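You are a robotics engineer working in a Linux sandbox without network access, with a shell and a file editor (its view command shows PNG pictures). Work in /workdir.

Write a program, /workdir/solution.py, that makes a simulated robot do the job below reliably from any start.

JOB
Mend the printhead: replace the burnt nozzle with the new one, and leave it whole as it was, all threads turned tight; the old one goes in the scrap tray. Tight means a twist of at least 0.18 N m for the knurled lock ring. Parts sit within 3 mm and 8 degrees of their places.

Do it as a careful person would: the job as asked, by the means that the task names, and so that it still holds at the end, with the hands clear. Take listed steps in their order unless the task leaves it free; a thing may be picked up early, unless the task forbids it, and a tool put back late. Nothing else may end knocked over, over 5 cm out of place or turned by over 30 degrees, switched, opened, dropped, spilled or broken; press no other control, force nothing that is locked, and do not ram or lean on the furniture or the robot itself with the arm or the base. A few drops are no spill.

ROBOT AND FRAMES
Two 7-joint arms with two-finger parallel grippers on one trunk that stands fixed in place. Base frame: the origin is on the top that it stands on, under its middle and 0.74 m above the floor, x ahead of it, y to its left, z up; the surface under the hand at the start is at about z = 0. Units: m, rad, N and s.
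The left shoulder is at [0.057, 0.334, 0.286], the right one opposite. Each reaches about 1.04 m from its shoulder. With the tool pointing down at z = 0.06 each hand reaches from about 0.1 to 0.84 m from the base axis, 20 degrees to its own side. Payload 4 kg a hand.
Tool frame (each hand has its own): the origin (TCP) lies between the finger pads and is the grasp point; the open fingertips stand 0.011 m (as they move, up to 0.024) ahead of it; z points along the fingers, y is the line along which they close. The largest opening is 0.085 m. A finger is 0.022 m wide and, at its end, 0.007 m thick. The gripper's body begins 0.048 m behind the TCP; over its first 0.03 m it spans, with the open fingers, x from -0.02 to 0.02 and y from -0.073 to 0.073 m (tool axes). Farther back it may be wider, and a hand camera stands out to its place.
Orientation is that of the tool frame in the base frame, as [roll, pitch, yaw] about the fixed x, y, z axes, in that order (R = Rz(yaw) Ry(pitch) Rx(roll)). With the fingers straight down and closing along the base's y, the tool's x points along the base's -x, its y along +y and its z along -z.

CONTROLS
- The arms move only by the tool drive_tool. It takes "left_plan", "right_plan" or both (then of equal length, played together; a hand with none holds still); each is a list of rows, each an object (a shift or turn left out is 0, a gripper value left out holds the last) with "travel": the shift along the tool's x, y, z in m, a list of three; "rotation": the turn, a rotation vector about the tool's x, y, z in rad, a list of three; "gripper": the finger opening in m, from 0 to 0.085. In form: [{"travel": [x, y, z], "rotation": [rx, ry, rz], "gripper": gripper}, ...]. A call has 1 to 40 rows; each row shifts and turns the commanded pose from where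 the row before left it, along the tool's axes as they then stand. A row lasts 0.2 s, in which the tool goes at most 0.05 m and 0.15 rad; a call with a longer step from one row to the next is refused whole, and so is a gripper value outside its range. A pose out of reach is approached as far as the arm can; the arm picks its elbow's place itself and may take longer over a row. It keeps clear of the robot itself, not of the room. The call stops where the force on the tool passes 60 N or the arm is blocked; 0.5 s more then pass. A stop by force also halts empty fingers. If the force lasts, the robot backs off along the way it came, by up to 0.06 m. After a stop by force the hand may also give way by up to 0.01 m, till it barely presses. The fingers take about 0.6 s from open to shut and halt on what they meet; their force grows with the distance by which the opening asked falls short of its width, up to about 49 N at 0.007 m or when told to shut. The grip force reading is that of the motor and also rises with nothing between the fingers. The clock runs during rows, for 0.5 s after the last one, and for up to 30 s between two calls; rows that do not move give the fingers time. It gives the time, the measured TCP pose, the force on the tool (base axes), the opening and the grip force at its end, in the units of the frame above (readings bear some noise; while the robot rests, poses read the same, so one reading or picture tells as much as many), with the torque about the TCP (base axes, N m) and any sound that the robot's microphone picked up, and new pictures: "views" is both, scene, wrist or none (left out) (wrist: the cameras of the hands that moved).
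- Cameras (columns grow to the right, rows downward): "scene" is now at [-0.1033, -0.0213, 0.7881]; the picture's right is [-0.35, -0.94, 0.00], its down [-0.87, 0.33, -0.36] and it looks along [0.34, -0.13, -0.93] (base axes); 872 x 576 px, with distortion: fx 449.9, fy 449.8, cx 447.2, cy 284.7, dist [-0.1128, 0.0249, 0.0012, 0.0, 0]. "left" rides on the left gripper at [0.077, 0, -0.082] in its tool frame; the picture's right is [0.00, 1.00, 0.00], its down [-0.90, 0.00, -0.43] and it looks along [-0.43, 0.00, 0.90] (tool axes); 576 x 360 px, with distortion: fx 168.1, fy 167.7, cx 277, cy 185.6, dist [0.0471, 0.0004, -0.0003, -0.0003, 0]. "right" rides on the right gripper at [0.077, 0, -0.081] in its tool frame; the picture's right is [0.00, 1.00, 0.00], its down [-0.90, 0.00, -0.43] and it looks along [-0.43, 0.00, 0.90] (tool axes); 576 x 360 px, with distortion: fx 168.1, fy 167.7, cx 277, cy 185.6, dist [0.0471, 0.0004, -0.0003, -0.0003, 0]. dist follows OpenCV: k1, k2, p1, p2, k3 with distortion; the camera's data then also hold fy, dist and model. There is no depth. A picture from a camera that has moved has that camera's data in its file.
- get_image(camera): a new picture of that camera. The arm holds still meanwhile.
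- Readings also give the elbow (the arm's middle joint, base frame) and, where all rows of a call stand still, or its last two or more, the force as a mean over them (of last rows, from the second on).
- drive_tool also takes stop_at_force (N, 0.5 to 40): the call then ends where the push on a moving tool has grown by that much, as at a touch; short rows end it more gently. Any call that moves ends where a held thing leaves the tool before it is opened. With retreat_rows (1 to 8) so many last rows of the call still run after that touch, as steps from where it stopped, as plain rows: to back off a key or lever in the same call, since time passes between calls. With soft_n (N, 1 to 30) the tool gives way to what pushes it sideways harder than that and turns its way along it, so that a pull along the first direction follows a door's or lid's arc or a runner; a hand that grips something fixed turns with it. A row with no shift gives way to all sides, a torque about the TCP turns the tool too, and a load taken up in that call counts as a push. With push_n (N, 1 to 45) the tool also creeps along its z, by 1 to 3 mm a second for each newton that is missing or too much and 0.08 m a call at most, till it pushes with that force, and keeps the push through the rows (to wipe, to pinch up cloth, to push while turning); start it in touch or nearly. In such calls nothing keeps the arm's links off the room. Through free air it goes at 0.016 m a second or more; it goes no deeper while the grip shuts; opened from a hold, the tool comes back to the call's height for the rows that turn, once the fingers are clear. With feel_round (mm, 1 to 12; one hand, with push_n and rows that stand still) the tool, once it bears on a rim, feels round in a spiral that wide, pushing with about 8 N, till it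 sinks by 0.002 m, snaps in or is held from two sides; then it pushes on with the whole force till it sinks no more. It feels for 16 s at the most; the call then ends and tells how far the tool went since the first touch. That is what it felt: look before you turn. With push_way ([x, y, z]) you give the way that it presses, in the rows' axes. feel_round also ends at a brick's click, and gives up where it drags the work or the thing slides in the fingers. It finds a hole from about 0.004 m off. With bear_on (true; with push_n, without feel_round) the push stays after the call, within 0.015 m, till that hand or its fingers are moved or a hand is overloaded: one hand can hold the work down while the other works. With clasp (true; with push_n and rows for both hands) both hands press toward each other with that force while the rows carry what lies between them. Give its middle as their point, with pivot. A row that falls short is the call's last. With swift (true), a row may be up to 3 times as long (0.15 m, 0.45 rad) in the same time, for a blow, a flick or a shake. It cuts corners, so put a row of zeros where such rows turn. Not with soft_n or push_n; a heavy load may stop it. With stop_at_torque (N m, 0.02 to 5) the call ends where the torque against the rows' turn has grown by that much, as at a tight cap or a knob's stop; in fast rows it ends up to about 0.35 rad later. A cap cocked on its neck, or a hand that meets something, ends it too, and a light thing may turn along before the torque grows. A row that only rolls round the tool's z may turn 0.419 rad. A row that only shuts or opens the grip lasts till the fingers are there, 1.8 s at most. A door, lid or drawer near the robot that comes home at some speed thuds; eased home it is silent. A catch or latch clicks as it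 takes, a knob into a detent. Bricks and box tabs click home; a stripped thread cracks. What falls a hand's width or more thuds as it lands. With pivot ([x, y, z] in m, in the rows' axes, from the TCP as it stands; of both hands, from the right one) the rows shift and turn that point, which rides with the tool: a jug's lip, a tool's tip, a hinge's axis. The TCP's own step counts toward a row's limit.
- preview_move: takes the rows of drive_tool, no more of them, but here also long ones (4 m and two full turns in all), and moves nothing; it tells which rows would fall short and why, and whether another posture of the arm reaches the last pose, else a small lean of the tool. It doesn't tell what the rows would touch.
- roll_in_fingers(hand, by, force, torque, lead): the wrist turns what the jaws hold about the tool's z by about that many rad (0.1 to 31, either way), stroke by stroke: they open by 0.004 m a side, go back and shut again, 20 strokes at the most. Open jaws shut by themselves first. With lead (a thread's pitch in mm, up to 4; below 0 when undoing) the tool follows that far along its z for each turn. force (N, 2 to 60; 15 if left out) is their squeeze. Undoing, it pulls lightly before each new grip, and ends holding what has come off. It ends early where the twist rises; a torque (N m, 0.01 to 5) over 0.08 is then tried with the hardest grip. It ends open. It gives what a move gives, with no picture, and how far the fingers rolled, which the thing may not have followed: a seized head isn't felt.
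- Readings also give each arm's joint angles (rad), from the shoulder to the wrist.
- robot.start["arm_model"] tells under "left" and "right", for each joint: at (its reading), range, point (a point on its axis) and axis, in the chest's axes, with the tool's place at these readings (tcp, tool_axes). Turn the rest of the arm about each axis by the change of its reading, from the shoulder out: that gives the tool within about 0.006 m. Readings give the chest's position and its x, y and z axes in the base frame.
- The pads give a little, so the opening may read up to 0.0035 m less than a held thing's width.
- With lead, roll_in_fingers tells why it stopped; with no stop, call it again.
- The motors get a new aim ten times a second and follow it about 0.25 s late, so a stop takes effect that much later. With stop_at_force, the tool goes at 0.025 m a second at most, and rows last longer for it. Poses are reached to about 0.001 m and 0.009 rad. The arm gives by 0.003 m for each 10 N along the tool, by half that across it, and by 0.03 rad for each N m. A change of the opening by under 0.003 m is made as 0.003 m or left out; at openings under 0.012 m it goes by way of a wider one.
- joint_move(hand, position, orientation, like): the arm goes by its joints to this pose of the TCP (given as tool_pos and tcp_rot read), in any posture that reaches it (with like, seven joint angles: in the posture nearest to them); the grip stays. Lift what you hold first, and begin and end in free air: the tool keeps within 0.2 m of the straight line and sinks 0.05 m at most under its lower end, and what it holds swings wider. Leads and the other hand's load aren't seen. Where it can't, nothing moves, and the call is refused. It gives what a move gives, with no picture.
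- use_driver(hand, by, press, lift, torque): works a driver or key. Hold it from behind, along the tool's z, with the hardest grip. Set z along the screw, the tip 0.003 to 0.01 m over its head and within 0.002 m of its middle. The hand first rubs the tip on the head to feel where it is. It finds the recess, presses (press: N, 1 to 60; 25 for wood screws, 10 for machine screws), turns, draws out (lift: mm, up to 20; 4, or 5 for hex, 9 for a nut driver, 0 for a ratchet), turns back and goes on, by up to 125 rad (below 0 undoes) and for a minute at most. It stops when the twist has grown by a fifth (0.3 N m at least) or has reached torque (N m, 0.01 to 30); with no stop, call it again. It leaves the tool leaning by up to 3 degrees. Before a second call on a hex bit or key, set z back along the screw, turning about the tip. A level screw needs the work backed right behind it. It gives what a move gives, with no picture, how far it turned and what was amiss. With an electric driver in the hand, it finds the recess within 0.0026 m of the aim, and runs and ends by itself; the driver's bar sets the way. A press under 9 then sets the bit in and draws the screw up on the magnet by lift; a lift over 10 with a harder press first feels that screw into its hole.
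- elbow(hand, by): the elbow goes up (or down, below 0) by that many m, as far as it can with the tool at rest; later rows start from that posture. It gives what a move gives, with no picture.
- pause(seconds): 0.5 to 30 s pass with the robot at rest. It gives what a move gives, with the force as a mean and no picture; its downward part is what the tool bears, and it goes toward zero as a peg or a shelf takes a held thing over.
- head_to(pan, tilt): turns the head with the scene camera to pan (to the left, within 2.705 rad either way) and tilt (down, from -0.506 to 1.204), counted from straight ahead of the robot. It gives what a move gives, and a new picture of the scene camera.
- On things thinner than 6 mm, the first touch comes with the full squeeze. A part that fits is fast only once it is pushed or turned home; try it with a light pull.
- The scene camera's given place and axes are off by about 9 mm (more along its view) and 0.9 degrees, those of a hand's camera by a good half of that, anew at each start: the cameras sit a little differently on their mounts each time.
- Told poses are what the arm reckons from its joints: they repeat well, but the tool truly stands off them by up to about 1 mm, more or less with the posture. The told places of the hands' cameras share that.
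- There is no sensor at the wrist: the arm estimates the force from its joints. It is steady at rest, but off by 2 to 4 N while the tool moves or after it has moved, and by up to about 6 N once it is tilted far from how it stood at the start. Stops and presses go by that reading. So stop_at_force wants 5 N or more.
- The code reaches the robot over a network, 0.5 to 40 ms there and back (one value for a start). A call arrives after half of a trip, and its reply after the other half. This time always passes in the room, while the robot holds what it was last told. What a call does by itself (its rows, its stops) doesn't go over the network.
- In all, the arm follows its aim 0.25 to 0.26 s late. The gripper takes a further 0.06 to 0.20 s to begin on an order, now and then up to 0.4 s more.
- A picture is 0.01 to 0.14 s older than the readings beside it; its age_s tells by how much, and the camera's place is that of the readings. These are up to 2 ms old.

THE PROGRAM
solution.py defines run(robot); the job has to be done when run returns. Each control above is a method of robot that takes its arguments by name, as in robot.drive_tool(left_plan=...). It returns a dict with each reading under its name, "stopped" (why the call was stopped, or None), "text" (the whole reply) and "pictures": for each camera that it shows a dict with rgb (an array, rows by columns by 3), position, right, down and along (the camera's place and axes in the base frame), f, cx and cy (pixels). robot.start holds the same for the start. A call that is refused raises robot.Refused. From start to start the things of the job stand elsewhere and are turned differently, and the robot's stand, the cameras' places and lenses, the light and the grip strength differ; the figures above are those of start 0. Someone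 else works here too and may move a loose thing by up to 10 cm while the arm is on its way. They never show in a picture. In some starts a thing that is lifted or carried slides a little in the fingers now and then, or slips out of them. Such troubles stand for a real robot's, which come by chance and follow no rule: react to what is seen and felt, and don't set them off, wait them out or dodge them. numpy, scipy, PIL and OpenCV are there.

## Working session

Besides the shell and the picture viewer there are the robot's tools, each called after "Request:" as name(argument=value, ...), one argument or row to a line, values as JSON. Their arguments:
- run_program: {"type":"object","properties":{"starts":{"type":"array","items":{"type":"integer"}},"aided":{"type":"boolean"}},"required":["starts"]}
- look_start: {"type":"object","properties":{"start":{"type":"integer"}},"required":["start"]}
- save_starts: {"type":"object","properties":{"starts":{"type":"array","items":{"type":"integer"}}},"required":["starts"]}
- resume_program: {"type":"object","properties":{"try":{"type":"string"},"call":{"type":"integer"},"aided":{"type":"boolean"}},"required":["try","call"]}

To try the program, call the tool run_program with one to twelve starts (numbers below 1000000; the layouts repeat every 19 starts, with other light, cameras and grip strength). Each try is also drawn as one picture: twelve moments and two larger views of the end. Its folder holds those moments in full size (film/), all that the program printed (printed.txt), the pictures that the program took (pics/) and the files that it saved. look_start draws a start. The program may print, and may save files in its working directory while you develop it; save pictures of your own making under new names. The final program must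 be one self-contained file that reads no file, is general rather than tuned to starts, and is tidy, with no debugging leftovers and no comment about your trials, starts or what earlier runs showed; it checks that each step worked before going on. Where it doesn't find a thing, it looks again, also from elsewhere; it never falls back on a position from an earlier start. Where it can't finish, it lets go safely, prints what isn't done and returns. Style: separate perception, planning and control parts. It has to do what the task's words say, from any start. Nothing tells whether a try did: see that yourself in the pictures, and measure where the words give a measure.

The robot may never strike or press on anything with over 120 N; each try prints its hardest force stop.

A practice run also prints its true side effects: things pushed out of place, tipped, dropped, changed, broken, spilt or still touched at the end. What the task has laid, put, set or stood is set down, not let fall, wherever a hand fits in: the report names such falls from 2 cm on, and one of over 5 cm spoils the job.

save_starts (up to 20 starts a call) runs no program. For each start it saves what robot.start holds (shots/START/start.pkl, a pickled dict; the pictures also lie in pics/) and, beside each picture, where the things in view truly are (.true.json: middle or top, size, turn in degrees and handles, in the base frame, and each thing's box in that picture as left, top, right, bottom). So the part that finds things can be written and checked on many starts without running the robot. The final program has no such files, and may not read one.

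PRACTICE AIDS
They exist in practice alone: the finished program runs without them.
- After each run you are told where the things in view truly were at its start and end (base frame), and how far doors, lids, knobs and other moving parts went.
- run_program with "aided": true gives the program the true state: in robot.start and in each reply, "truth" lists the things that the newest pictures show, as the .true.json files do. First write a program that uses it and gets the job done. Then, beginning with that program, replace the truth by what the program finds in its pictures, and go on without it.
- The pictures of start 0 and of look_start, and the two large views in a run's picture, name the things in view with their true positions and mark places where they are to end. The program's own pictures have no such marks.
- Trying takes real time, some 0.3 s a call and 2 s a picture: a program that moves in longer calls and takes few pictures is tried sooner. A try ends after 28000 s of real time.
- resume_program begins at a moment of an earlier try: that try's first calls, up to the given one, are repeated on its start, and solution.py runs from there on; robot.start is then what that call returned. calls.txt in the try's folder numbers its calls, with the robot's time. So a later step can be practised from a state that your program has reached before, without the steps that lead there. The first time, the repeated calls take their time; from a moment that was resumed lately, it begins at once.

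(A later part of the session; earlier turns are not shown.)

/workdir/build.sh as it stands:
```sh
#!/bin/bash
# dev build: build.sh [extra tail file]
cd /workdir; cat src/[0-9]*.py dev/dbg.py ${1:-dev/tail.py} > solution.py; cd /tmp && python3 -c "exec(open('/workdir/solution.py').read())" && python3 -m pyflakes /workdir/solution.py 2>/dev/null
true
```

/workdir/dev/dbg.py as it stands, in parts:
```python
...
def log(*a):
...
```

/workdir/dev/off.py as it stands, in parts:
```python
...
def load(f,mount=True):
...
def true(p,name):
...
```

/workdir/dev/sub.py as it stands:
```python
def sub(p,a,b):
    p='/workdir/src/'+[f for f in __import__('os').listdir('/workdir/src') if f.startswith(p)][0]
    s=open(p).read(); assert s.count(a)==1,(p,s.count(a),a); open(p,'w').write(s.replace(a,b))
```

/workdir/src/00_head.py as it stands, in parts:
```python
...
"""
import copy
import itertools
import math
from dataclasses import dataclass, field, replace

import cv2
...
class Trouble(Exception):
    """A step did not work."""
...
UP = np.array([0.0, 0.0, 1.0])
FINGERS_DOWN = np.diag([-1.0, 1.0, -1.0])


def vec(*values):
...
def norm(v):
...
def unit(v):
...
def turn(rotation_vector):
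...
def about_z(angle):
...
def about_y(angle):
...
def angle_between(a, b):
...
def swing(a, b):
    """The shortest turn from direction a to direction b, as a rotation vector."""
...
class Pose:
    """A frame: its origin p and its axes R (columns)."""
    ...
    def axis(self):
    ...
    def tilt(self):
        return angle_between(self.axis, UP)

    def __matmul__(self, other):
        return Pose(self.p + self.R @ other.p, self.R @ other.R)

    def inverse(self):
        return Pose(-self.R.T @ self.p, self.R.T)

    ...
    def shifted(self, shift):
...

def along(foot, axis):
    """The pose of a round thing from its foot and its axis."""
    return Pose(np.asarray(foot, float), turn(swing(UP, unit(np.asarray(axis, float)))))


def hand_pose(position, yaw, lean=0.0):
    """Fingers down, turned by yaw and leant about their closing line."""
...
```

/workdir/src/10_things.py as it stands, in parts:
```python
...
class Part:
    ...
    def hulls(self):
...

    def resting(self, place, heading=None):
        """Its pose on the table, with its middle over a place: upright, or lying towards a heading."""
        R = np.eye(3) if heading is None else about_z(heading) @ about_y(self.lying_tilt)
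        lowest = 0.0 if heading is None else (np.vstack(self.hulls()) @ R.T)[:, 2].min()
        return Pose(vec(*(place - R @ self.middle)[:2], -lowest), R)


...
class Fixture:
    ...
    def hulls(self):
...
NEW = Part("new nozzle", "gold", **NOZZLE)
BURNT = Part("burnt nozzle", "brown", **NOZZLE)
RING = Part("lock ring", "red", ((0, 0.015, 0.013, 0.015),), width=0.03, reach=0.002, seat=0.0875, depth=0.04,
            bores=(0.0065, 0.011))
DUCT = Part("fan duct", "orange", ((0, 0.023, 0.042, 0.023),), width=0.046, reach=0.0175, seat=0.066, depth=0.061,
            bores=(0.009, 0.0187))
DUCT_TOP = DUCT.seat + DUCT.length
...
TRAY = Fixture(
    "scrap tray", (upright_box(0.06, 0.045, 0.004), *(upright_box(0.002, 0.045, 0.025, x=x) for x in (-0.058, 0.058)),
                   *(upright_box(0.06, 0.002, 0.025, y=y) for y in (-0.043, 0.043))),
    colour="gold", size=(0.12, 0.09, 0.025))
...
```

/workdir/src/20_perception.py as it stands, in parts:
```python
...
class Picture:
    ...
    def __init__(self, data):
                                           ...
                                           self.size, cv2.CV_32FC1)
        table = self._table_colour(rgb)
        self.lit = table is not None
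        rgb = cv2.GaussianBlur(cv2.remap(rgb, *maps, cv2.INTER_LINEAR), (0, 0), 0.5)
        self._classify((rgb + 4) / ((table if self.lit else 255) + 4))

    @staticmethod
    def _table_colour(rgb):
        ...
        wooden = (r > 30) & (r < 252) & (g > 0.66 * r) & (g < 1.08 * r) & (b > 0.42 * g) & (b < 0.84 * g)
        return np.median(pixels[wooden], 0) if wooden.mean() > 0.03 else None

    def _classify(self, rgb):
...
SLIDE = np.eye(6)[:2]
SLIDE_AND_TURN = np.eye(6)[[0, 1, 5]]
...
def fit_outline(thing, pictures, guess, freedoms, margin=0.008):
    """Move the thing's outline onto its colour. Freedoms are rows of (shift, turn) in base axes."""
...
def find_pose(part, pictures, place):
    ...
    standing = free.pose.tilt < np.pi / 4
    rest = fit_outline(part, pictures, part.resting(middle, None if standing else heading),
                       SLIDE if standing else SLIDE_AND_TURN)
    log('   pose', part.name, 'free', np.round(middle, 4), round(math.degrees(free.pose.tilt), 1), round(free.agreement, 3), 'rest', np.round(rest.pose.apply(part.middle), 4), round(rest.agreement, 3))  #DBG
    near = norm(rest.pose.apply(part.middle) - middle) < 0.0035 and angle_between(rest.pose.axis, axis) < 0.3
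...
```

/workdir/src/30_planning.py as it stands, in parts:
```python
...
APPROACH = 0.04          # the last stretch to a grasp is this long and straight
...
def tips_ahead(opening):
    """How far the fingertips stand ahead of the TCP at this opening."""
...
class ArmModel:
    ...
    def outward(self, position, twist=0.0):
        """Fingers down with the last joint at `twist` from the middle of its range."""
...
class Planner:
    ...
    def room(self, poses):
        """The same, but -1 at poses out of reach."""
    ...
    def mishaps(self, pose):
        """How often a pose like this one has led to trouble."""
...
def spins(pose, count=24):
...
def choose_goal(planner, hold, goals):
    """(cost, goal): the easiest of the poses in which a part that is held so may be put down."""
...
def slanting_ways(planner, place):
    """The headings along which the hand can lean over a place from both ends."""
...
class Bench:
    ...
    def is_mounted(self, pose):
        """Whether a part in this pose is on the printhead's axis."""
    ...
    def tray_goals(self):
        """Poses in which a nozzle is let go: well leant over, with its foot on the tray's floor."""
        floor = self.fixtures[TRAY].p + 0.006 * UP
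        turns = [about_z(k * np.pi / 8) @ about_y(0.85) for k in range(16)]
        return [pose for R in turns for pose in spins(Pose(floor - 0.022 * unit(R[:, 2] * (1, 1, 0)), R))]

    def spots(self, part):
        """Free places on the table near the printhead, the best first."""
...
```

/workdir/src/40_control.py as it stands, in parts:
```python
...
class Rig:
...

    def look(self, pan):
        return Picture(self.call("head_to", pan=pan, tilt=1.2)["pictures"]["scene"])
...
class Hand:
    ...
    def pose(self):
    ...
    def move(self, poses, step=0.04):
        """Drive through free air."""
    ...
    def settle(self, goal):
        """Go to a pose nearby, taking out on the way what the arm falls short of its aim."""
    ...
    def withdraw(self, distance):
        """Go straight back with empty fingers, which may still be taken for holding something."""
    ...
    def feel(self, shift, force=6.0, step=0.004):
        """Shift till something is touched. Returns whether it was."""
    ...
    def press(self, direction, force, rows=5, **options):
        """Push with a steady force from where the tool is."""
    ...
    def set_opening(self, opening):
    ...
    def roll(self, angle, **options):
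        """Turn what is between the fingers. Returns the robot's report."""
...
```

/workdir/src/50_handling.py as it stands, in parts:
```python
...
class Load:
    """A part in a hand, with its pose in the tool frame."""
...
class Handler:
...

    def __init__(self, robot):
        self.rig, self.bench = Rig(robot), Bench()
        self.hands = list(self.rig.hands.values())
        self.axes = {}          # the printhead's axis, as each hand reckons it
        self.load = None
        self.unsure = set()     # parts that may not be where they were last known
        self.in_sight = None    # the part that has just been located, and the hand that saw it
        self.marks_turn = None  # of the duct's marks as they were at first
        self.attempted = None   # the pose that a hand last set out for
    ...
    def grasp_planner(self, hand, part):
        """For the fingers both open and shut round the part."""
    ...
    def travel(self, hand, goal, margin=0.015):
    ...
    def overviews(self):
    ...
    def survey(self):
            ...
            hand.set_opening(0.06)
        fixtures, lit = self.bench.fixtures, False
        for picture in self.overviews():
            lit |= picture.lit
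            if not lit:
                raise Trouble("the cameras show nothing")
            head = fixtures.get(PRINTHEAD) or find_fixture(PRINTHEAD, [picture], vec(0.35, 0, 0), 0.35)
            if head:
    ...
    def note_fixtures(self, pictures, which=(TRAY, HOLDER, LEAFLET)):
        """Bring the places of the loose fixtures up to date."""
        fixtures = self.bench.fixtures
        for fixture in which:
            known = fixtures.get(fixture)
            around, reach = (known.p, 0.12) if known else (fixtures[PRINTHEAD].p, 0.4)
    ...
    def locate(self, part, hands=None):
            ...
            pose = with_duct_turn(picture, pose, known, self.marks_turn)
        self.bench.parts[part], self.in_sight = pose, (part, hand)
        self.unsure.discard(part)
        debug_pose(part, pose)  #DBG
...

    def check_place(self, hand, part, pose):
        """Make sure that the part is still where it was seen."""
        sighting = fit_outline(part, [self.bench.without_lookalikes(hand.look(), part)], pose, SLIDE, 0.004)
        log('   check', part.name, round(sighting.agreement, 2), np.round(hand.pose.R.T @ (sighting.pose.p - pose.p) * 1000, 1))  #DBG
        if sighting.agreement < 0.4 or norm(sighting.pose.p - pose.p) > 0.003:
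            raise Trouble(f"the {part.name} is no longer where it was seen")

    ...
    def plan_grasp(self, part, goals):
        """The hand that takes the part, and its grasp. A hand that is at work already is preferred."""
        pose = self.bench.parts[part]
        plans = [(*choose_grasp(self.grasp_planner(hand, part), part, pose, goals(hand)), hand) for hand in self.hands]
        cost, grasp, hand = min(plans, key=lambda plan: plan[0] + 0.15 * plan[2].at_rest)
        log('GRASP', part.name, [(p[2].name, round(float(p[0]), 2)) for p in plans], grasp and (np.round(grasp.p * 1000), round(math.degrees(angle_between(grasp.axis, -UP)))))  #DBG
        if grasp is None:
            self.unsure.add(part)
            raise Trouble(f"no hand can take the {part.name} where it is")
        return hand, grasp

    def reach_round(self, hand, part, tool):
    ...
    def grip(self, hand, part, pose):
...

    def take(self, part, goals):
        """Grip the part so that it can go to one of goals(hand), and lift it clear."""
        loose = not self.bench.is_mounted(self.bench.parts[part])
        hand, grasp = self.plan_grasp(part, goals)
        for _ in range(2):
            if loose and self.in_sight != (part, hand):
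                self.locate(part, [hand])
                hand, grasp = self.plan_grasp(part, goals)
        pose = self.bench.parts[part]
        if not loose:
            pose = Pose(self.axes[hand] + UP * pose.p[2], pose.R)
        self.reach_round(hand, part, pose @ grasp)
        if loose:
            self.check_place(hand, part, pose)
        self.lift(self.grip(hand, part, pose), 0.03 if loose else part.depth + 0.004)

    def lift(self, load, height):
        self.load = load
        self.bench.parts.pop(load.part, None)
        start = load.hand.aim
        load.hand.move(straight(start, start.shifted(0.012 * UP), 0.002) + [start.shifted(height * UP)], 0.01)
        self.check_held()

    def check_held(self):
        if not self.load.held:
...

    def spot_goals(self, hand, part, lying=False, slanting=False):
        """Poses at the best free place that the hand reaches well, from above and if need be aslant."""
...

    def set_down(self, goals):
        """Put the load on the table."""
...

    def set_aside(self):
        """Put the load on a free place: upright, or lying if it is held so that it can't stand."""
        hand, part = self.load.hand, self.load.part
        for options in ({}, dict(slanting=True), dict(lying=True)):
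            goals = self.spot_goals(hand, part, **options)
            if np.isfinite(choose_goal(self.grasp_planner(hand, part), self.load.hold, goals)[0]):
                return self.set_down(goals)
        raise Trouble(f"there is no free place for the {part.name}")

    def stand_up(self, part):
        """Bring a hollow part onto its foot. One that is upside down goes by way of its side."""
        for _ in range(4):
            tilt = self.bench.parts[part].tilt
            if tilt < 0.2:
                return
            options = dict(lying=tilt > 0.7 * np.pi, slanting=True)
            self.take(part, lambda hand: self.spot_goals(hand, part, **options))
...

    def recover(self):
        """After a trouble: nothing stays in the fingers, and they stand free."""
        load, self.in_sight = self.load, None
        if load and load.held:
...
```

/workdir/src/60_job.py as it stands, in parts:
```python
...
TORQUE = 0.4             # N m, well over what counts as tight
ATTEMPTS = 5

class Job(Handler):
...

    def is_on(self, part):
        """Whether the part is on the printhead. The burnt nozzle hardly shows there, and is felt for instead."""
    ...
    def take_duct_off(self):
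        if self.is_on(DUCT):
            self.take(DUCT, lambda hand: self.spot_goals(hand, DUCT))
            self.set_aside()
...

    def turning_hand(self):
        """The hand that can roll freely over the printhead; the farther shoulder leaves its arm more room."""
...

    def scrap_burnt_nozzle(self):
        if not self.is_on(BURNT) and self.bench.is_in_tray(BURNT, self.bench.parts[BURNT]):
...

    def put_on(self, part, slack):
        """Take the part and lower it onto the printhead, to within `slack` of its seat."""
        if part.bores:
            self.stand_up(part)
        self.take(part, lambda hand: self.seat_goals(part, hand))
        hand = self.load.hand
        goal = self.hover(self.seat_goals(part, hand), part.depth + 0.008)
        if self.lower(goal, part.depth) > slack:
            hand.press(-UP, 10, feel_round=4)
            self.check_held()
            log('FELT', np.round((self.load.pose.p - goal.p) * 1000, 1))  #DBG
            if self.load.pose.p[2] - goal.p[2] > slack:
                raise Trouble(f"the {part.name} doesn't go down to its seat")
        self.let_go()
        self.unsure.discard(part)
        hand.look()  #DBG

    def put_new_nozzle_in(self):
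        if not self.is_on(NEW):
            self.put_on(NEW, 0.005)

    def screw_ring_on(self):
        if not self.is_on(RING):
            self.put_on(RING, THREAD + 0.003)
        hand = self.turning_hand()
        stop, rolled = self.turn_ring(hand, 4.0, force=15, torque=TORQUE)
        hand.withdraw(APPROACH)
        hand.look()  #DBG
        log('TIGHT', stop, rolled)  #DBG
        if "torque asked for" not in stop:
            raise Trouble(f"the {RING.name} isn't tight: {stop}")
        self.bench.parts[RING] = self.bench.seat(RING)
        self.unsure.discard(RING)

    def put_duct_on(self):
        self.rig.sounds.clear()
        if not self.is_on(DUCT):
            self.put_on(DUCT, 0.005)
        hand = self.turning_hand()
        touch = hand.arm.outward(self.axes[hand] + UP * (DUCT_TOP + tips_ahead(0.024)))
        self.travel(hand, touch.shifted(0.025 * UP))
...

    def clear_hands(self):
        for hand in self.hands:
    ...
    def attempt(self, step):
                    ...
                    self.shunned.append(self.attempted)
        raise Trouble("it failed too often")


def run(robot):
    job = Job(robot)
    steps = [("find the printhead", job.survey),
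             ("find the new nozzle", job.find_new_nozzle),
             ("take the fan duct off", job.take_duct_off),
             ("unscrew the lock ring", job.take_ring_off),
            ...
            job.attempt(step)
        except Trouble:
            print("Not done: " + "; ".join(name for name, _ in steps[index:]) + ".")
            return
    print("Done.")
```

View /workdir/pics/a.png

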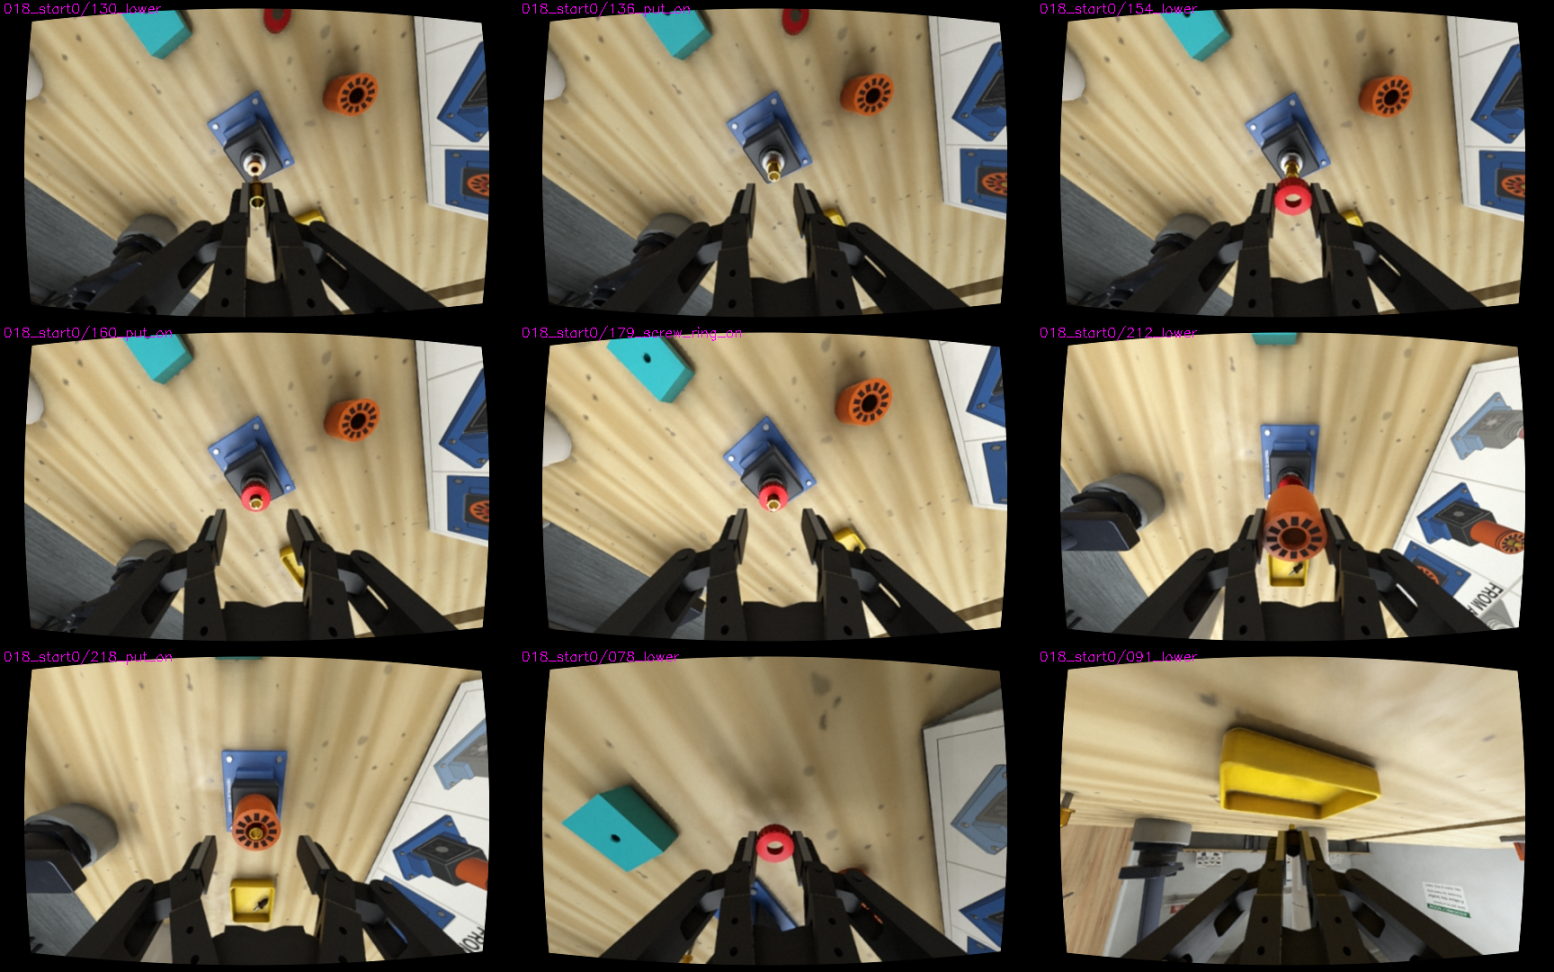

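```bash
cd /workdir && cat dev/t_dark.py && grep -h -o "heard[^'\"]*" runs/*/log.txt | sort | uniq -c; cat > dev/t_seat.py <<'E'
exec(open('/workdir/dev/off.py').read())
for d in sorted(glob.glob('runs/018_*')):
    fs=sorted(glob.glob(d+'/*put_on.pkl'))+sorted(glob.glob(d+'/*screw_ring_on.pkl'))
    empty=[f for f in sorted(glob.glob(d+'/*lower.pkl'))]
    for f,part in zip(fs,(NEW,RING,DUCT,RING)):
        p=load(f); t=true(p,{NEW:'new nozzle',RING:'knurled lock ring',DUCT:'fan duct'}[part])
        ax=np.array(true(p,'new nozzle')['centre'])*(1,1,0)
        out=[]
        for q in (NEW,RING,DUCT):
            seat=Pose(ax+UP*q.seat); s=fit_outline(q,[p],seat,SLIDE,0.004)
            out.append((q.name[:4],round(s.agreement,2),np.round(p.camera.pose.R.T@(s.pose.p-seat.p)*1000,1)[:2].tolist()))
        print(f[5:],part.name,out)
E
python3 dev/t_seat.py
```

```text
exec(open('/workdir/dev/off.py').read())
for f in ['runs/014_start0/095_inspect.pkl','runs/014_start0/087_scrap_burnt_nozzle.pkl']+sorted(glob.glob('runs/01[24]*/010_*.pkl')+glob.glob('runs/01[24]*/022_*.pkl')):
    p=load(f); t=Picture._table_colour(p.data['rgb'].astype(np.float32)); rel=(p.rgb+4.)/(t+4)
    def st(px):
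        px=px.reshape(-1,3); b=px.max(1); r=np.log(px[:,0]/px[:,1]); y=np.log(px[:,1]/px[:,2])
        return ' '.join(f"{n} {np.round(np.percentile(v,[5,50,95]),2)}" for n,v in (('b',b),('r',r),('y',y)))
    print(f[5:24],t,'grip',st(np.vstack([rel[305:335,120:160].reshape(-1,3),rel[305:335,400:440].reshape(-1,3)])))
    if '095' in f: print('   nozzle',st(rel[171:178,282:292]))
    if '087' in f: print('   nozzle',st(rel[197:215,282:290]))
     20 heard: pop
      7 heard: snap
      1 heard: thud
018_start0/136_put_on.pkl new nozzle [('new ', np.float64(0.77), [-0.9, -2.9]), ('lock', np.float64(0.0), [-1.9, -19.0]), ('fan ', np.float64(0.01), [2.1, -26.9])]
018_start0/160_put_on.pkl lock ring [('new ', np.float64(0.55), [1.4, -1.2]), ('lock', np.float64(0.85), [-0.2, -0.0]), ('fan ', np.float64(0.35), [1.5, -13.0])]
018_start0/218_put_on.pkl fan duct [('new ', np.float64(0.73), [0.6, 7.4]), ('lock', np.float64(0.32), [-0.1, 5.4]), ('fan ', np.float64(0.92), [0.7, -1.9])]
018_start0/179_screw_ring_on.pkl lock ring [('new ', np.float64(0.48), [0.9, -0.7]), ('lock', np.float64(0.82), [-0.4, -1.7]), ('fan ', np.float64(0.32), [1.5, -16.9])]
018_start13/165_put_on.pkl new nozzle [('new ', np.float64(0.67), [-0.3, -1.3]), ('lock', np.float64(0.0), [0.4, -23.6]), ('fan ', np.float64(0.04), [0.2, -24.7])]
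018_start13/236_put_on.pkl lock ring [('new ', np.float64(0.7), [-1.2, 0.8]), ('lock', np.float64(0.85), [-1.0, 0.1]), ('fan ', np.float64(0.18), [-3.4, -14.4])]
018_start13/280_put_on.pkl fan duct [('new ', np.float64(0.65), [0.3, 0.6]), ('lock', np.float64(0.45), [5.9, 0.1]), ('fan ', np.float64(0.88), [0.4, -0.9])]
018_start13/256_screw_ring_on.pkl lock ring [('new ', np.float64(0.69), [-0.1, 0.8]), ('lock', np.float64(0.86), [0.0, 0.3]), ('fan ', np.float64(0.13), [2.1, -16.0])]
018_start2/127_put_on.pkl new nozzle [('new ', np.float64(0.77), [0.8, -2.2]), ('lock', np.float64(0.0), [0.9, -5.7]), ('fan ', np.float64(0.03), [4.2, -28.2])]
018_start2/151_put_on.pkl lock ring [('new ', np.float64(0.71), [0.7, 2.0]), ('lock', np.float64(0.83), [0.5, 1.3]), ('fan ', np.float64(0.16), [3.7, -11.8])]
018_start2/193_put_on.pkl fan duct [('new ', np.float64(0.71), [0.4, 8.3]), ('lock', np.float64(0.16), [-1.6, 5.7]), ('fan ', np.float64(0.9), [1.2, -1.1])]
018_start2/169_screw_ring_on.pkl lock ring [('new ', np.float64(0.72), [0.9, 0.5]), ('lock', np.float64(0.85), [0.7, -0.6]), ('fan ', np.float64(0.16), [4.1, -13.9])]
018_start4/120_put_on.pkl new nozzle [('new ', np.float64(0.73), [0.6, -2.5]), ('lock', np.float64(0.0), [2.4, -25.6]), ('fan ', np.float64(0.01), [4.6, -28.6])]
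018_start4/144_put_on.pkl lock ring [('new ', np.float64(0.69), [0.7, 1.1]), ('lock', np.float64(0.86), [0.4, 1.0]), ('fan ', np.float64(0.14), [3.4, -16.0])]
018_start4/188_put_on.pkl fan duct [('new ', np.float64(0.78), [0.5, 9.5]), ('lock', np.float64(0.4), [1.7, 2.7]), ('fan ', np.float64(0.9), [0.8, -1.1])]
018_start4/163_screw_ring_on.pkl lock ring [('new ', np.float64(0.64), [-0.4, 0.2]), ('lock', np.float64(0.85), [0.3, -0.6]), ('fan ', np.float64(0.14), [4.5, -19.1])]
```

```bash
cd /workdir && grep -E " roll_| pop|snap" runs/018_start4/log.txt | sed -E "s/ r \[[^]]*\]//" | cut -c1-420; cat dev/t_lie.py dev/world.py
```

```text
  #46 114.3 drive r n12  p 0.2400 0.0652 0.1705 F [-0.3, -0.8, -2.3] w 0.0456 g 46.7 q7 0.021 HOLDERR [-0.4  0.1  0.1] tilt 0/0 ['heard: pop']
  #58 154.5 roll_ r n0 {'by': -4.0, 'lead': -1.0, 'force': 30} p 0.2390 0.0651 0.1159 F [-1.9, 0.9, 1.1] w 0.0441 g 0.1 q7 1.452  ['fingers rolled: -3.997', 'strokes: 3']
  #61 175.0 roll_ r n0 {'by': -4.0, 'lead': -1.0, 'force': 30} p 0.2386 0.0650 0.1161 F [-0.8, 0.4, -0.4] w 0.0447 g 0.1 q7 1.443  ['fingers rolled: -3.997', 'strokes: 2']
  #64 195.4 roll_ r n0 {'by': -4.0, 'lead': -1.0, 'force': 30} p 0.2391 0.0650 0.1154 F [-1.4, 0.5, -0.4] w 0.0447 g 0.1 q7 1.431  ['fingers rolled: -3.997', 'strokes: 2']
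  #67 215.9 roll_ r n0 {'by': -4.0, 'lead': -1.0, 'force': 30} p 0.2384 0.0651 0.1168 F [-1.6, -0.4, -0.5] w 0.0441 g 0.0 q7 1.426  ['fingers rolled: -3.997', 'strokes: 2']
  #70 234.2 roll_ r n0 {'by': -4.0, 'lead': -1.0, 'force': 30} p 0.2381 0.0650 0.1222 F [-1.3, 0.6, -1.9] w 0.03 g 46.4 q7 1.428  ['fingers rolled: -3.997', 'strokes: 2', 'stopped: it has come off its thread and is still held']
  #149 379.0 roll_ r n0 {'by': 4.0, 'lead': 1.0, 'force': 15, 'torque': 0.4} p 0.2394 0.0656 0.1152 F [-2.3, 0.9, -0.5] w 0.0447 g 0.1 q7 -1.738  ['fingers rolled: 3.997', 'strokes: 2']
  #152 397.1 roll_ r n0 {'by': 4.0, 'lead': 1.0, 'force': 15, 'torque': 0.4} p 0.2396 0.0654 0.1149 F [-1.8, 0.5, 0.9] w 0.0441 g 0.0 q7 -1.81  ['fingers rolled: 3.997', 'strokes: 2']
  #155 415.1 roll_ r n0 {'by': 4.0, 'lead': 1.0, 'force': 15, 'torque': 0.4} p 0.2395 0.0655 0.1145 F [-1.5, 0.0, 0.2] w 0.0447 g 0.0 q7 -1.824  ['fingers rolled: 3.997', 'strokes: 2']
  #158 433.1 roll_ r n0 {'by': 4.0, 'lead': 1.0, 'force': 15, 'torque': 0.4} p 0.2394 0.0656 0.1153 F [-1.3, 0.1, 0.7] w 0.0443 g 0.1 q7 -1.819  ['fingers rolled: 3.997', 'strokes: 2']
  #161 457.7 roll_ r n0 {'by': 4.0, 'lead': 1.0, 'force': 15, 'torque': 0.4} p 0.2397 0.0645 0.1153 F [-1.6, -0.2, -1.4] w 0.0437 g 0.1 q7 -0.127  ['fingers rolled: 2.915', 'strokes: 3', 'stopped: the twist at the wrist rose to the torque asked for']
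exec(open('/workdir/dev/world.py').read())
rng=np.random.default_rng(int(sys.argv[1])); part={'new':NEW,'ring':RING,'duct':DUCT}[sys.argv[2]]; mode=sys.argv[3]
res=[]; T0=time.time()
def spot_goals(arms,b,h,part,lying=False,slanting=False):
    pl=planner(arms,b,h,part.width+PLAY,part,hand_spheres(part.width))
    for spot in b.spots(part):
        poses=[arms[h].outward(spot+UP*z,t) for z in (.05,.1) for t in (-1,0,1)]
        if pl.room(poses).min()<.015: continue
        hs=slanting_ways(pl,spot) if slanting or lying else [None]
        if len(hs): return [p for hd in (hs if lying else [None]) for p in spins(part.resting(spot,hd))]
    return []
for n in list(range(19))*2:
    arms,b,T=world(n); head=b.fixtures[PRINTHEAD].p
    for p in (DUCT,RING,BURNT,NEW): b.parts.pop(p)
    while True:
        c=head+vec(rng.uniform(-.2,.2),rng.uniform(-.22,.22),0)
        pose=part.resting(c,rng.uniform(-3.2,3.2)) if mode=='lie' else part.resting(c)@part.reversal if mode=='down' else part.resting(c)
        if clearance(pose.apply(np.vstack(part.hulls()+[np.zeros(3)]))[None],0.,b.obstacles())[0]>0.004: break
    b.parts[part]=pose; plans=[]
    for h in HANDS:
        gp=planner(arms,b,h,part.width+PLAY,part,hand_spheres(part.width))
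        goals=spins(b.seat(part)) if part is NEW or mode=='up' else spot_goals(arms,b,h,part,mode=='down',True)
        plans.append((*choose_grasp(gp,part,pose,goals),h))
    cost,g,h=min(plans,key=lambda p:p[0])
    if g is None and (part is NEW or mode!='down'):
        cost,g,h=min([(*choose_grasp(planner(arms,b,h,part.width+PLAY,part,hand_spheres(part.width)),part,pose,spot_goals(arms,b,h,part,mode=='lie',mode=='lie')),h) for h in HANDS],key=lambda p:p[0]); cost+=10
    if g is None: print(n,np.round(c-head,3),np.round(c,2),np.round(pose.axis,1),'gap',np.round(clearance(pose.apply(np.vstack(part.hulls()))[None],0.,b.obstacles(part))[0],3))
    res.append((cost,g and round(math.degrees(angle_between(g.axis,-UP)))))
print(sum(r[1] is None for r in res),'of',len(res),[(round(float(c),1),l) for c,l in res if l is not None],(time.time()-T0)/len(res))
exec(open('/workdir/dev/off.py').read())
import json
NAMES={NEW:'new nozzle'}
def world(n):
    st=pickle.load(open(f'shots/{n}/start.pkl','rb'))
    arms={h:ArmModel(st['arm_model'][h],st['chest position']) for h in HANDS}
    T={}
    for f in glob.glob(f'shots/{n}/**/*.true.json',recursive=True):
        d=json.load(open(f)); d=d['things'] if isinstance(d,dict) else d
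        for t in d:
            if 'centre' in t: T[t['name']]=t
    b=Bench()
    flat=lambda t:Pose(vec(*t['centre'][:2],0),about_z(math.radians(t['yaw'])))
    b.fixtures[PRINTHEAD]=flat(T['fan duct']); b.fixtures[TRAY]=flat(T['scrap tray'])
    if 'nozzle holder' in T: b.fixtures[HOLDER]=flat(T['nozzle holder'])
    l=flat(T['printhead leaflet']); b.fixtures[LEAFLET]=Pose(l.apply(vec(0,-0.094,0)),l.R)
    b.parts.update({p:b.seat(p) for p in (DUCT,RING,BURNT)})
    b.parts[NEW]=Pose(vec(*T['new nozzle']['centre'])-UP*0.0225)
    class O:
        colours={'wood':None}
        def sample(s,l,pts): return np.ones(pts.shape[:-1])
    b.overview=O()
    return arms,b,T
def planner(arms,b,h,opening,but=None,load=None):
    other=arms['left' if h=='right' else 'right']
    return Planner(arms[h],[TABLE]+b.obstacles(but)+other.resting_bodies(),opening,load)
```

```bash
cd /workdir && cat > /tmp/ed.py <<'E'
exec(open('/workdir/dev/sub.py').read())
sub('00','import copy\nimport itertools\nimport math\nfrom dataclasses import dataclass, field, replace\n','import contextlib\nimport copy\nimport itertools\nimport math\nfrom dataclasses import dataclass, field, replace\nfrom functools import partial\n')
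sub('00','FINGERS_DOWN = np.diag([-1.0, 1.0, -1.0])\n','FINGERS_DOWN = np.diag([-1.0, 1.0, -1.0])\nUPRIGHT, LYING, UPSIDE_DOWN = range(3)\n')
sub('00','''        return angle_between(self.axis, UP)

''','''        return angle_between(self.axis, UP)

    @property
    def stance(self):
        return round(self.tilt / (np.pi / 2))

''')
sub('00','''def along(foot, axis):
    """The pose of a round thing from its foot and its axis."""
    return Pose(np.asarray(foot, float), turn(swing(UP, unit(np.asarray(axis, float)))))


''','')
sub('10','''    def resting(self, place, heading=None):
        """Its pose on the table, with its middle over a place: upright, or lying towards a heading."""
        R = np.eye(3) if heading is None else about_z(heading) @ about_y(self.lying_tilt)
        lowest = 0.0 if heading is None else (np.vstack(self.hulls()) @ R.T)[:, 2].min()
        return Pose(vec(*(place - R @ self.middle)[:2], -lowest), R)
''','''    def resting(self, place, stance=UPRIGHT, heading=0.0):
        """Its pose on the table, with its middle over a place."""
        R = about_z(heading) @ about_y((0.0, self.lying_tilt, np.pi)[stance])
        lowest = 0.0 if stance == UPRIGHT else (np.vstack(self.hulls()) @ R.T)[:, 2].min()
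        return Pose(vec(*(place - R @ self.middle)[:2], -lowest), R)
''')
sub('20','''    rest = fit_outline(part, pictures, part.resting(middle, None if standing else heading),
                       SLIDE if standing else SLIDE_AND_TURN)
''','''    if standing:
        rest = fit_outline(part, pictures, part.resting(middle), SLIDE)
    else:
        rest = fit_outline(part, pictures, part.resting(middle, LYING, heading), SLIDE_AND_TURN)
''')
sub('20','''        table = self._table_colour(rgb)
        self.lit = table is not None
        rgb = cv2.GaussianBlur(cv2.remap(rgb, *maps, cv2.INTER_LINEAR), (0, 0), 0.5)
        self._classify((rgb + 4) / ((table if self.lit else 255) + 4))
''','''        undistorted = cv2.GaussianBlur(cv2.remap(rgb, *maps, cv2.INTER_LINEAR), (0, 0), 0.5)
        self._classify((undistorted + 4) / (self._table_colour(rgb) + 4))
''')
sub('20','if wooden.mean() > 0.03 else None','if wooden.mean() > 0.03 else np.float32(255)')
sub('30','''        """Poses in which a nozzle is let go: well leant over, with its foot on the tray's floor."""
        floor = self.fixtures[TRAY].p + 0.006 * UP
        turns = [about_z(k * np.pi / 8) @ about_y(0.85) for k in range(16)]
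        return [pose for R in turns for pose in spins(Pose(floor - 0.022 * unit(R[:, 2] * (1, 1, 0)), R))]
''','''        """Poses in which a nozzle is let go on the tray's floor: lying, or well leant over."""
        floor, poses = self.fixtures[TRAY].p + 0.006 * UP, []
        for heading in np.arange(16) * np.pi / 8:
            poses += spins(Pose(floor, about_z(heading)) @ Pose(vec(-0.022, 0, 0), about_y(0.85)))
            poses += spins(BURNT.resting(floor, LYING, heading).shifted(floor[2] * UP))
        return poses
''')
sub('40','''    def look(self, pan):''','''    def heard(self, sound):
        return any(sound in line for line in self.sounds)

    def look(self, pan):''')
sub('50','''        fixtures, lit = self.bench.fixtures, False
        for picture in self.overviews():
            lit |= picture.lit
            if not lit:
                raise Trouble("the cameras show nothing")
''','''        fixtures = self.bench.fixtures
        for picture in self.overviews():
''')
sub('50','''    def check_place(self, hand, part, pose):
        """Make sure that the part is still where it was seen."""''','''    def check_place(self, hand, part, pose, slack):
        """Make sure that the hand's camera shows the part in this pose."""''')
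sub('50','''norm(sighting.pose.p - pose.p) > 0.003:
            raise Trouble(f"the {part.name} is no longer where it was seen")''','''norm(sighting.pose.p - pose.p) > slack:
            raise Trouble(f"the {part.name} isn't where it should be")''')
sub('50','self.check_place(hand, part, pose)','self.check_place(hand, part, pose, 0.0035)')
sub('50','''        """The hand that takes the part, and its grasp. A hand that is at work already is preferred."""''','''        """The hand that takes the part and its grasp, or None. A hand that is at work already is preferred."""''')
sub('50','''        cost, grasp, hand = min(plans''','''        _, grasp, hand = min(plans''')
sub('50','''        if grasp is None:
            self.unsure.add(part)
            raise Trouble(f"no hand can take the {part.name} where it is")
        return hand, grasp
''','''        return grasp and (hand, grasp)

    def plan_move(self, part, goals):
        """(where the part goes next, hand, grasp): to its goals, or first to a free place if it lies badly for that."""
        pose = self.bench.parts[part]
        ways = [goals] if pose.tilt < 0.2 or not part.bores else []
        for stance in sorted({max(pose.stance - 1, UPRIGHT), pose.stance}):
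            ways.append(partial(self.spot_goals, part, stance=stance, slanting=True))
        for way in ways:
            plan = self.plan_grasp(part, way)
            if plan:
                return (way, *plan)
        self.unsure.add(part)
        raise Trouble(f"no hand can take the {part.name} where it is")
''')
s=open('/workdir/src/50_handling.py').read()
a=s.index('    def take(self, part, goals):'); b=s.index('    def lift(self')
s=s[:a]+'''    def take(self, part, goals):
        """Grip the part so that it can go to one of goals(hand), and lift it clear."""
        for _ in range(8):
            way, hand, grasp = self.plan_move(part, goals)
            pose = self.bench.parts[part]
            if self.bench.is_mounted(pose):
                pose = Pose(self.axes[hand] + UP * pose.p[2], pose.R)
                self.reach_round(hand, part, pose @ grasp)
                self.lift(self.grip(hand, part, pose), part.depth + 0.004)
            elif hand in self.witnesses.get(part, ()):
                self.reach_round(hand, part, pose @ grasp)
                self.check_place(hand, part, pose, 0.0035)
                self.lift(self.grip(hand, part, pose), 0.03)
            else:
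                self.locate(part, [hand])
                self.witnesses[part].add(hand)
                continue
            if way is goals:
                return
            self.set_down(way(hand))
            self.locate(part)
        raise Trouble(f"the {part.name} can't be brought to lie well")

'''+s[b:]
a=s.index('    def spot_goals(self'); b=s.index('    def set_down(self')
s=s[:a]+'''    def spot_goals(self, part, hand, stance=UPRIGHT, slanting=False):
        """Poses at the best free place that the hand reaches well, from above and if need be aslant."""
        planner = self.grasp_planner(hand, part)
        for spot in self.bench.spots(part):
            poses = [hand.arm.outward(spot + UP * height, twist) for height in (0.05, 0.1) for twist in (-1, 0, 1)]
            if planner.room(poses).min() < 0.015 or planner.mishaps(poses[1]):
                continue
            headings = slanting_ways(planner, spot) if slanting else [0.0]
            if len(headings):
                return [pose for heading in (headings if stance == LYING else [0.0])
                        for pose in spins(part.resting(spot, stance, heading))]
        return []

'''+s[b:]
a=s.index('    def set_aside(self'); b=s.index('    def recover(self')
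s=s[:a]+'''    def set_aside(self):
        """Put the load on a free place: upright, if it is held so that it can stand."""
        hand, part = self.load.hand, self.load.part
        for stance, slanting in ((UPRIGHT, False), (UPRIGHT, True), (LYING, True), (UPSIDE_DOWN, True)):
            goals = self.spot_goals(part, hand, stance, slanting)
            if np.isfinite(choose_goal(self.grasp_planner(hand, part), self.load.hold, goals)[0]):
                return self.set_down(goals)
        raise Trouble(f"there is no free place for the {part.name}")

    def unload(self):
        """Put the load down on whatever lies beneath it."""
        if self.load:
            self.load.hand.feel(-self.load.hand.pose.p[2] * UP, 8)
            self.let_go()

'''+s[b:]
open('/workdir/src/50_handling.py','w').write(s)
sub('50','''        self.in_sight = None    # the part that has just been located, and the hand that saw it
''','''        self.witnesses = {}     # the part that has just been located, and the hands that have looked at it
''')
sub('50','''        self.bench.parts[part], self.in_sight = pose, (part, hand)
''','''        self.bench.parts[part] = pose
        self.witnesses = {part: {hand, *self.witnesses.get(part, ())}}
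''')
sub('50','''        self.in_sight = None
        self.unsure.add(part)''','''        self.witnesses = {}
        self.unsure.add(part)''')
sub('50','load, self.in_sight = self.load, None','load, self.witnesses = self.load, {}')
sub('60','ATTEMPTS = 5','ATTEMPTS = 8')
sub('60','''    def is_on(self, part):''','''    def __init__(self, robot):
        super().__init__(robot)
        self.ring_turn = 0.0    # how far the ring has been screwed on since it came off

    def is_on(self, part):''')
sub('60','lambda hand: self.spot_goals(hand, DUCT))','partial(self.spot_goals, DUCT))')
s=open('/workdir/src/60_job.py').read()
a=s.index('    def turning_hand(self'); b=s.index('    def scrap_burnt_nozzle(self')
s=s[:a]+'''    def working_hand(self, room):
        """A hand for which room(hand) is above zero. The shoulder farther from the printhead leaves the arm freer."""
        able = [hand for hand in self.hands if room(hand).min() > 0.001]
        if not able:
            raise Trouble("no hand has room to work over the printhead")
        return max(able, key=lambda hand: norm((hand.arm.shoulder - self.axes[hand])[:2]))

    def turn_ring(self, way, **options):
        """Roll the ring on (1) or off (-1) till the robot tells of a stop. Returns the hand and that stop."""
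        hand = self.working_hand(lambda hand: self.grasp_planner(hand, RING).room(
            [self.ring_tool(hand, twist) for twist in np.linspace(-2.4, 2.4, 17)]))
        first = self.ring_tool(hand, 2.0 * way)
        self.reach_round(hand, RING, first)
        for _ in range(9):
            reply = hand.roll(4.0 * way, lead=PITCH * way, **options)
            self.ring_turn += reply["fingers rolled"]
            if reply["stopped"]:
                return hand, reply["stopped"]
            if hand.opening < RING.width:
                raise Trouble(f"the fingers are not on the {RING.name}")
            hand.move([self.ring_tool(hand, twist) for twist in np.linspace(hand.twist, 2.0 * way, 9)])
            hand.settle(first)
        raise Trouble(f"the {RING.name} turns without end")

    def take_ring_off(self):
        if self.is_on(RING):
            hand, stop = self.turn_ring(-1, force=30)
            load = Load(hand, RING, Pose(vec(0, 0, RING.reach + tips_ahead(RING.width)), FINGERS_DOWN))
            if "come off" not in stop or not load.held:
                raise Trouble(f"the {RING.name} didn't come off: {stop}")
            self.ring_turn = 0.0
            self.lift(load, RING.depth - THREAD)
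            self.set_aside()

'''+s[b:]
a=s.index('    def put_on(self'); b=s.index('    def clear_hands(self')
s=s[:a]+'''    def put_on(self, part, slack):
        """Take the part and lower it onto the printhead, to within `slack` of its seat."""
        self.take(part, partial(self.seat_goals, part))
        hand = self.load.hand
        goal = self.hover(self.seat_goals(part, hand), part.depth + 0.008)
        if self.lower(goal, part.depth) > slack:
            hand.press(-UP, 10, feel_round=4)
            self.check_held()
            log('FELT', np.round((self.load.pose.p - goal.p) * 1000, 1))  #DBG
            if self.load.pose.p[2] - goal.p[2] > slack:
                raise Trouble(f"the {part.name} doesn't go down to its seat")
        self.let_go()
        self.confirm_seat(hand, part)

    def confirm_seat(self, hand, part):
        self.check_place(hand, part, self.seat(part, hand), 0.005)
        self.bench.parts[part] = self.bench.seat(part)
        self.unsure.discard(part)

    def put_new_nozzle_in(self):
        if not self.is_on(NEW):
            self.put_on(NEW, 0.005)

    def screw_ring_on(self):
        if not self.is_on(RING):
            self.ring_turn = 0.0
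            self.put_on(RING, THREAD + 0.003)
        hand, stop = self.turn_ring(1, force=15, torque=TORQUE)
        hand.withdraw(APPROACH)
        log('TIGHT', stop, self.ring_turn)  #DBG
        if "torque asked for" not in stop:
            raise Trouble(f"the {RING.name} isn't tight: {stop}")
        self.confirm_seat(hand, RING)
        if self.ring_turn < 0.7 * 2 * np.pi * THREAD * 1000 / PITCH:
            self.take_ring_off()
            raise Trouble(f"the {RING.name} jammed before the end of its thread")

    def press_tool(self, hand):
        """The pose in which the fingertips stand on the duct's top, on either side of the nozzle."""
        return hand.arm.outward(self.axes[hand] + UP * (DUCT_TOP + tips_ahead(STRADDLE)))

    def put_duct_on(self):
        if not self.is_on(DUCT):
            self.rig.sounds.clear()
            self.put_on(DUCT, 0.005)
        hand = self.working_hand(lambda hand: self.planner(hand, STRADDLE, but=DUCT).room([self.press_tool(hand)]))
        self.unsure.add(DUCT)
        self.travel(hand, self.press_tool(hand).shifted(0.025 * UP))
        hand.set_opening(STRADDLE)
        hand.settle(self.press_tool(hand).shifted(0.008 * UP))
        hand.feel(-0.012 * UP, 8, 0.003)
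        hand.press(-UP, 45, rows=8)
        hand.withdraw(APPROACH)
        if not self.rig.heard("snap"):
            raise Trouble(f"the {DUCT.name} didn't snap home")
        self.confirm_seat(hand, DUCT)

'''+s[b:]
s=s.replace('''ATTEMPTS = 8''','''STRADDLE = 0.024         # the opening at which the fingers pass the nozzle and meet the duct's top
ATTEMPTS = 8''')
s=s.replace('''        raise Trouble("it failed too often")
''','''        raise Trouble("it failed too often")

    def give_up(self):
        """Leave nothing in the fingers, and take the hands clear."""
        for step in (self.recover, self.unload, self.clear_hands):
            with contextlib.suppress(Trouble):
                step()
''')
s=s.replace('''        except Trouble:
            print("Not done''','''        except Trouble:
            job.give_up()
            print("Not done''')
open('/workdir/src/60_job.py','w').write(s)
E
python3 /tmp/ed.py && grep -n "in_sight\|stand_up\|along(" src/*.py; ./build.sh
cat > dev/S <<'E'
#!/bin/bash
# S run [starts]: summary of the logs
cd /workdir; r=$1; shift
for d in $( [ $# -gt 0 ] && for s in $@; do echo runs/${r}_start$s; done || ls -d runs/${r}_start*); do echo "== $d"; grep -E "${P:-^(TROUBLE|NOPATH|FELT|Traceback|.*Error)}" $d/log.txt | cut -c1-${W:-190}; done
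E
chmod +x dev/S
```

```text
(no output)
```

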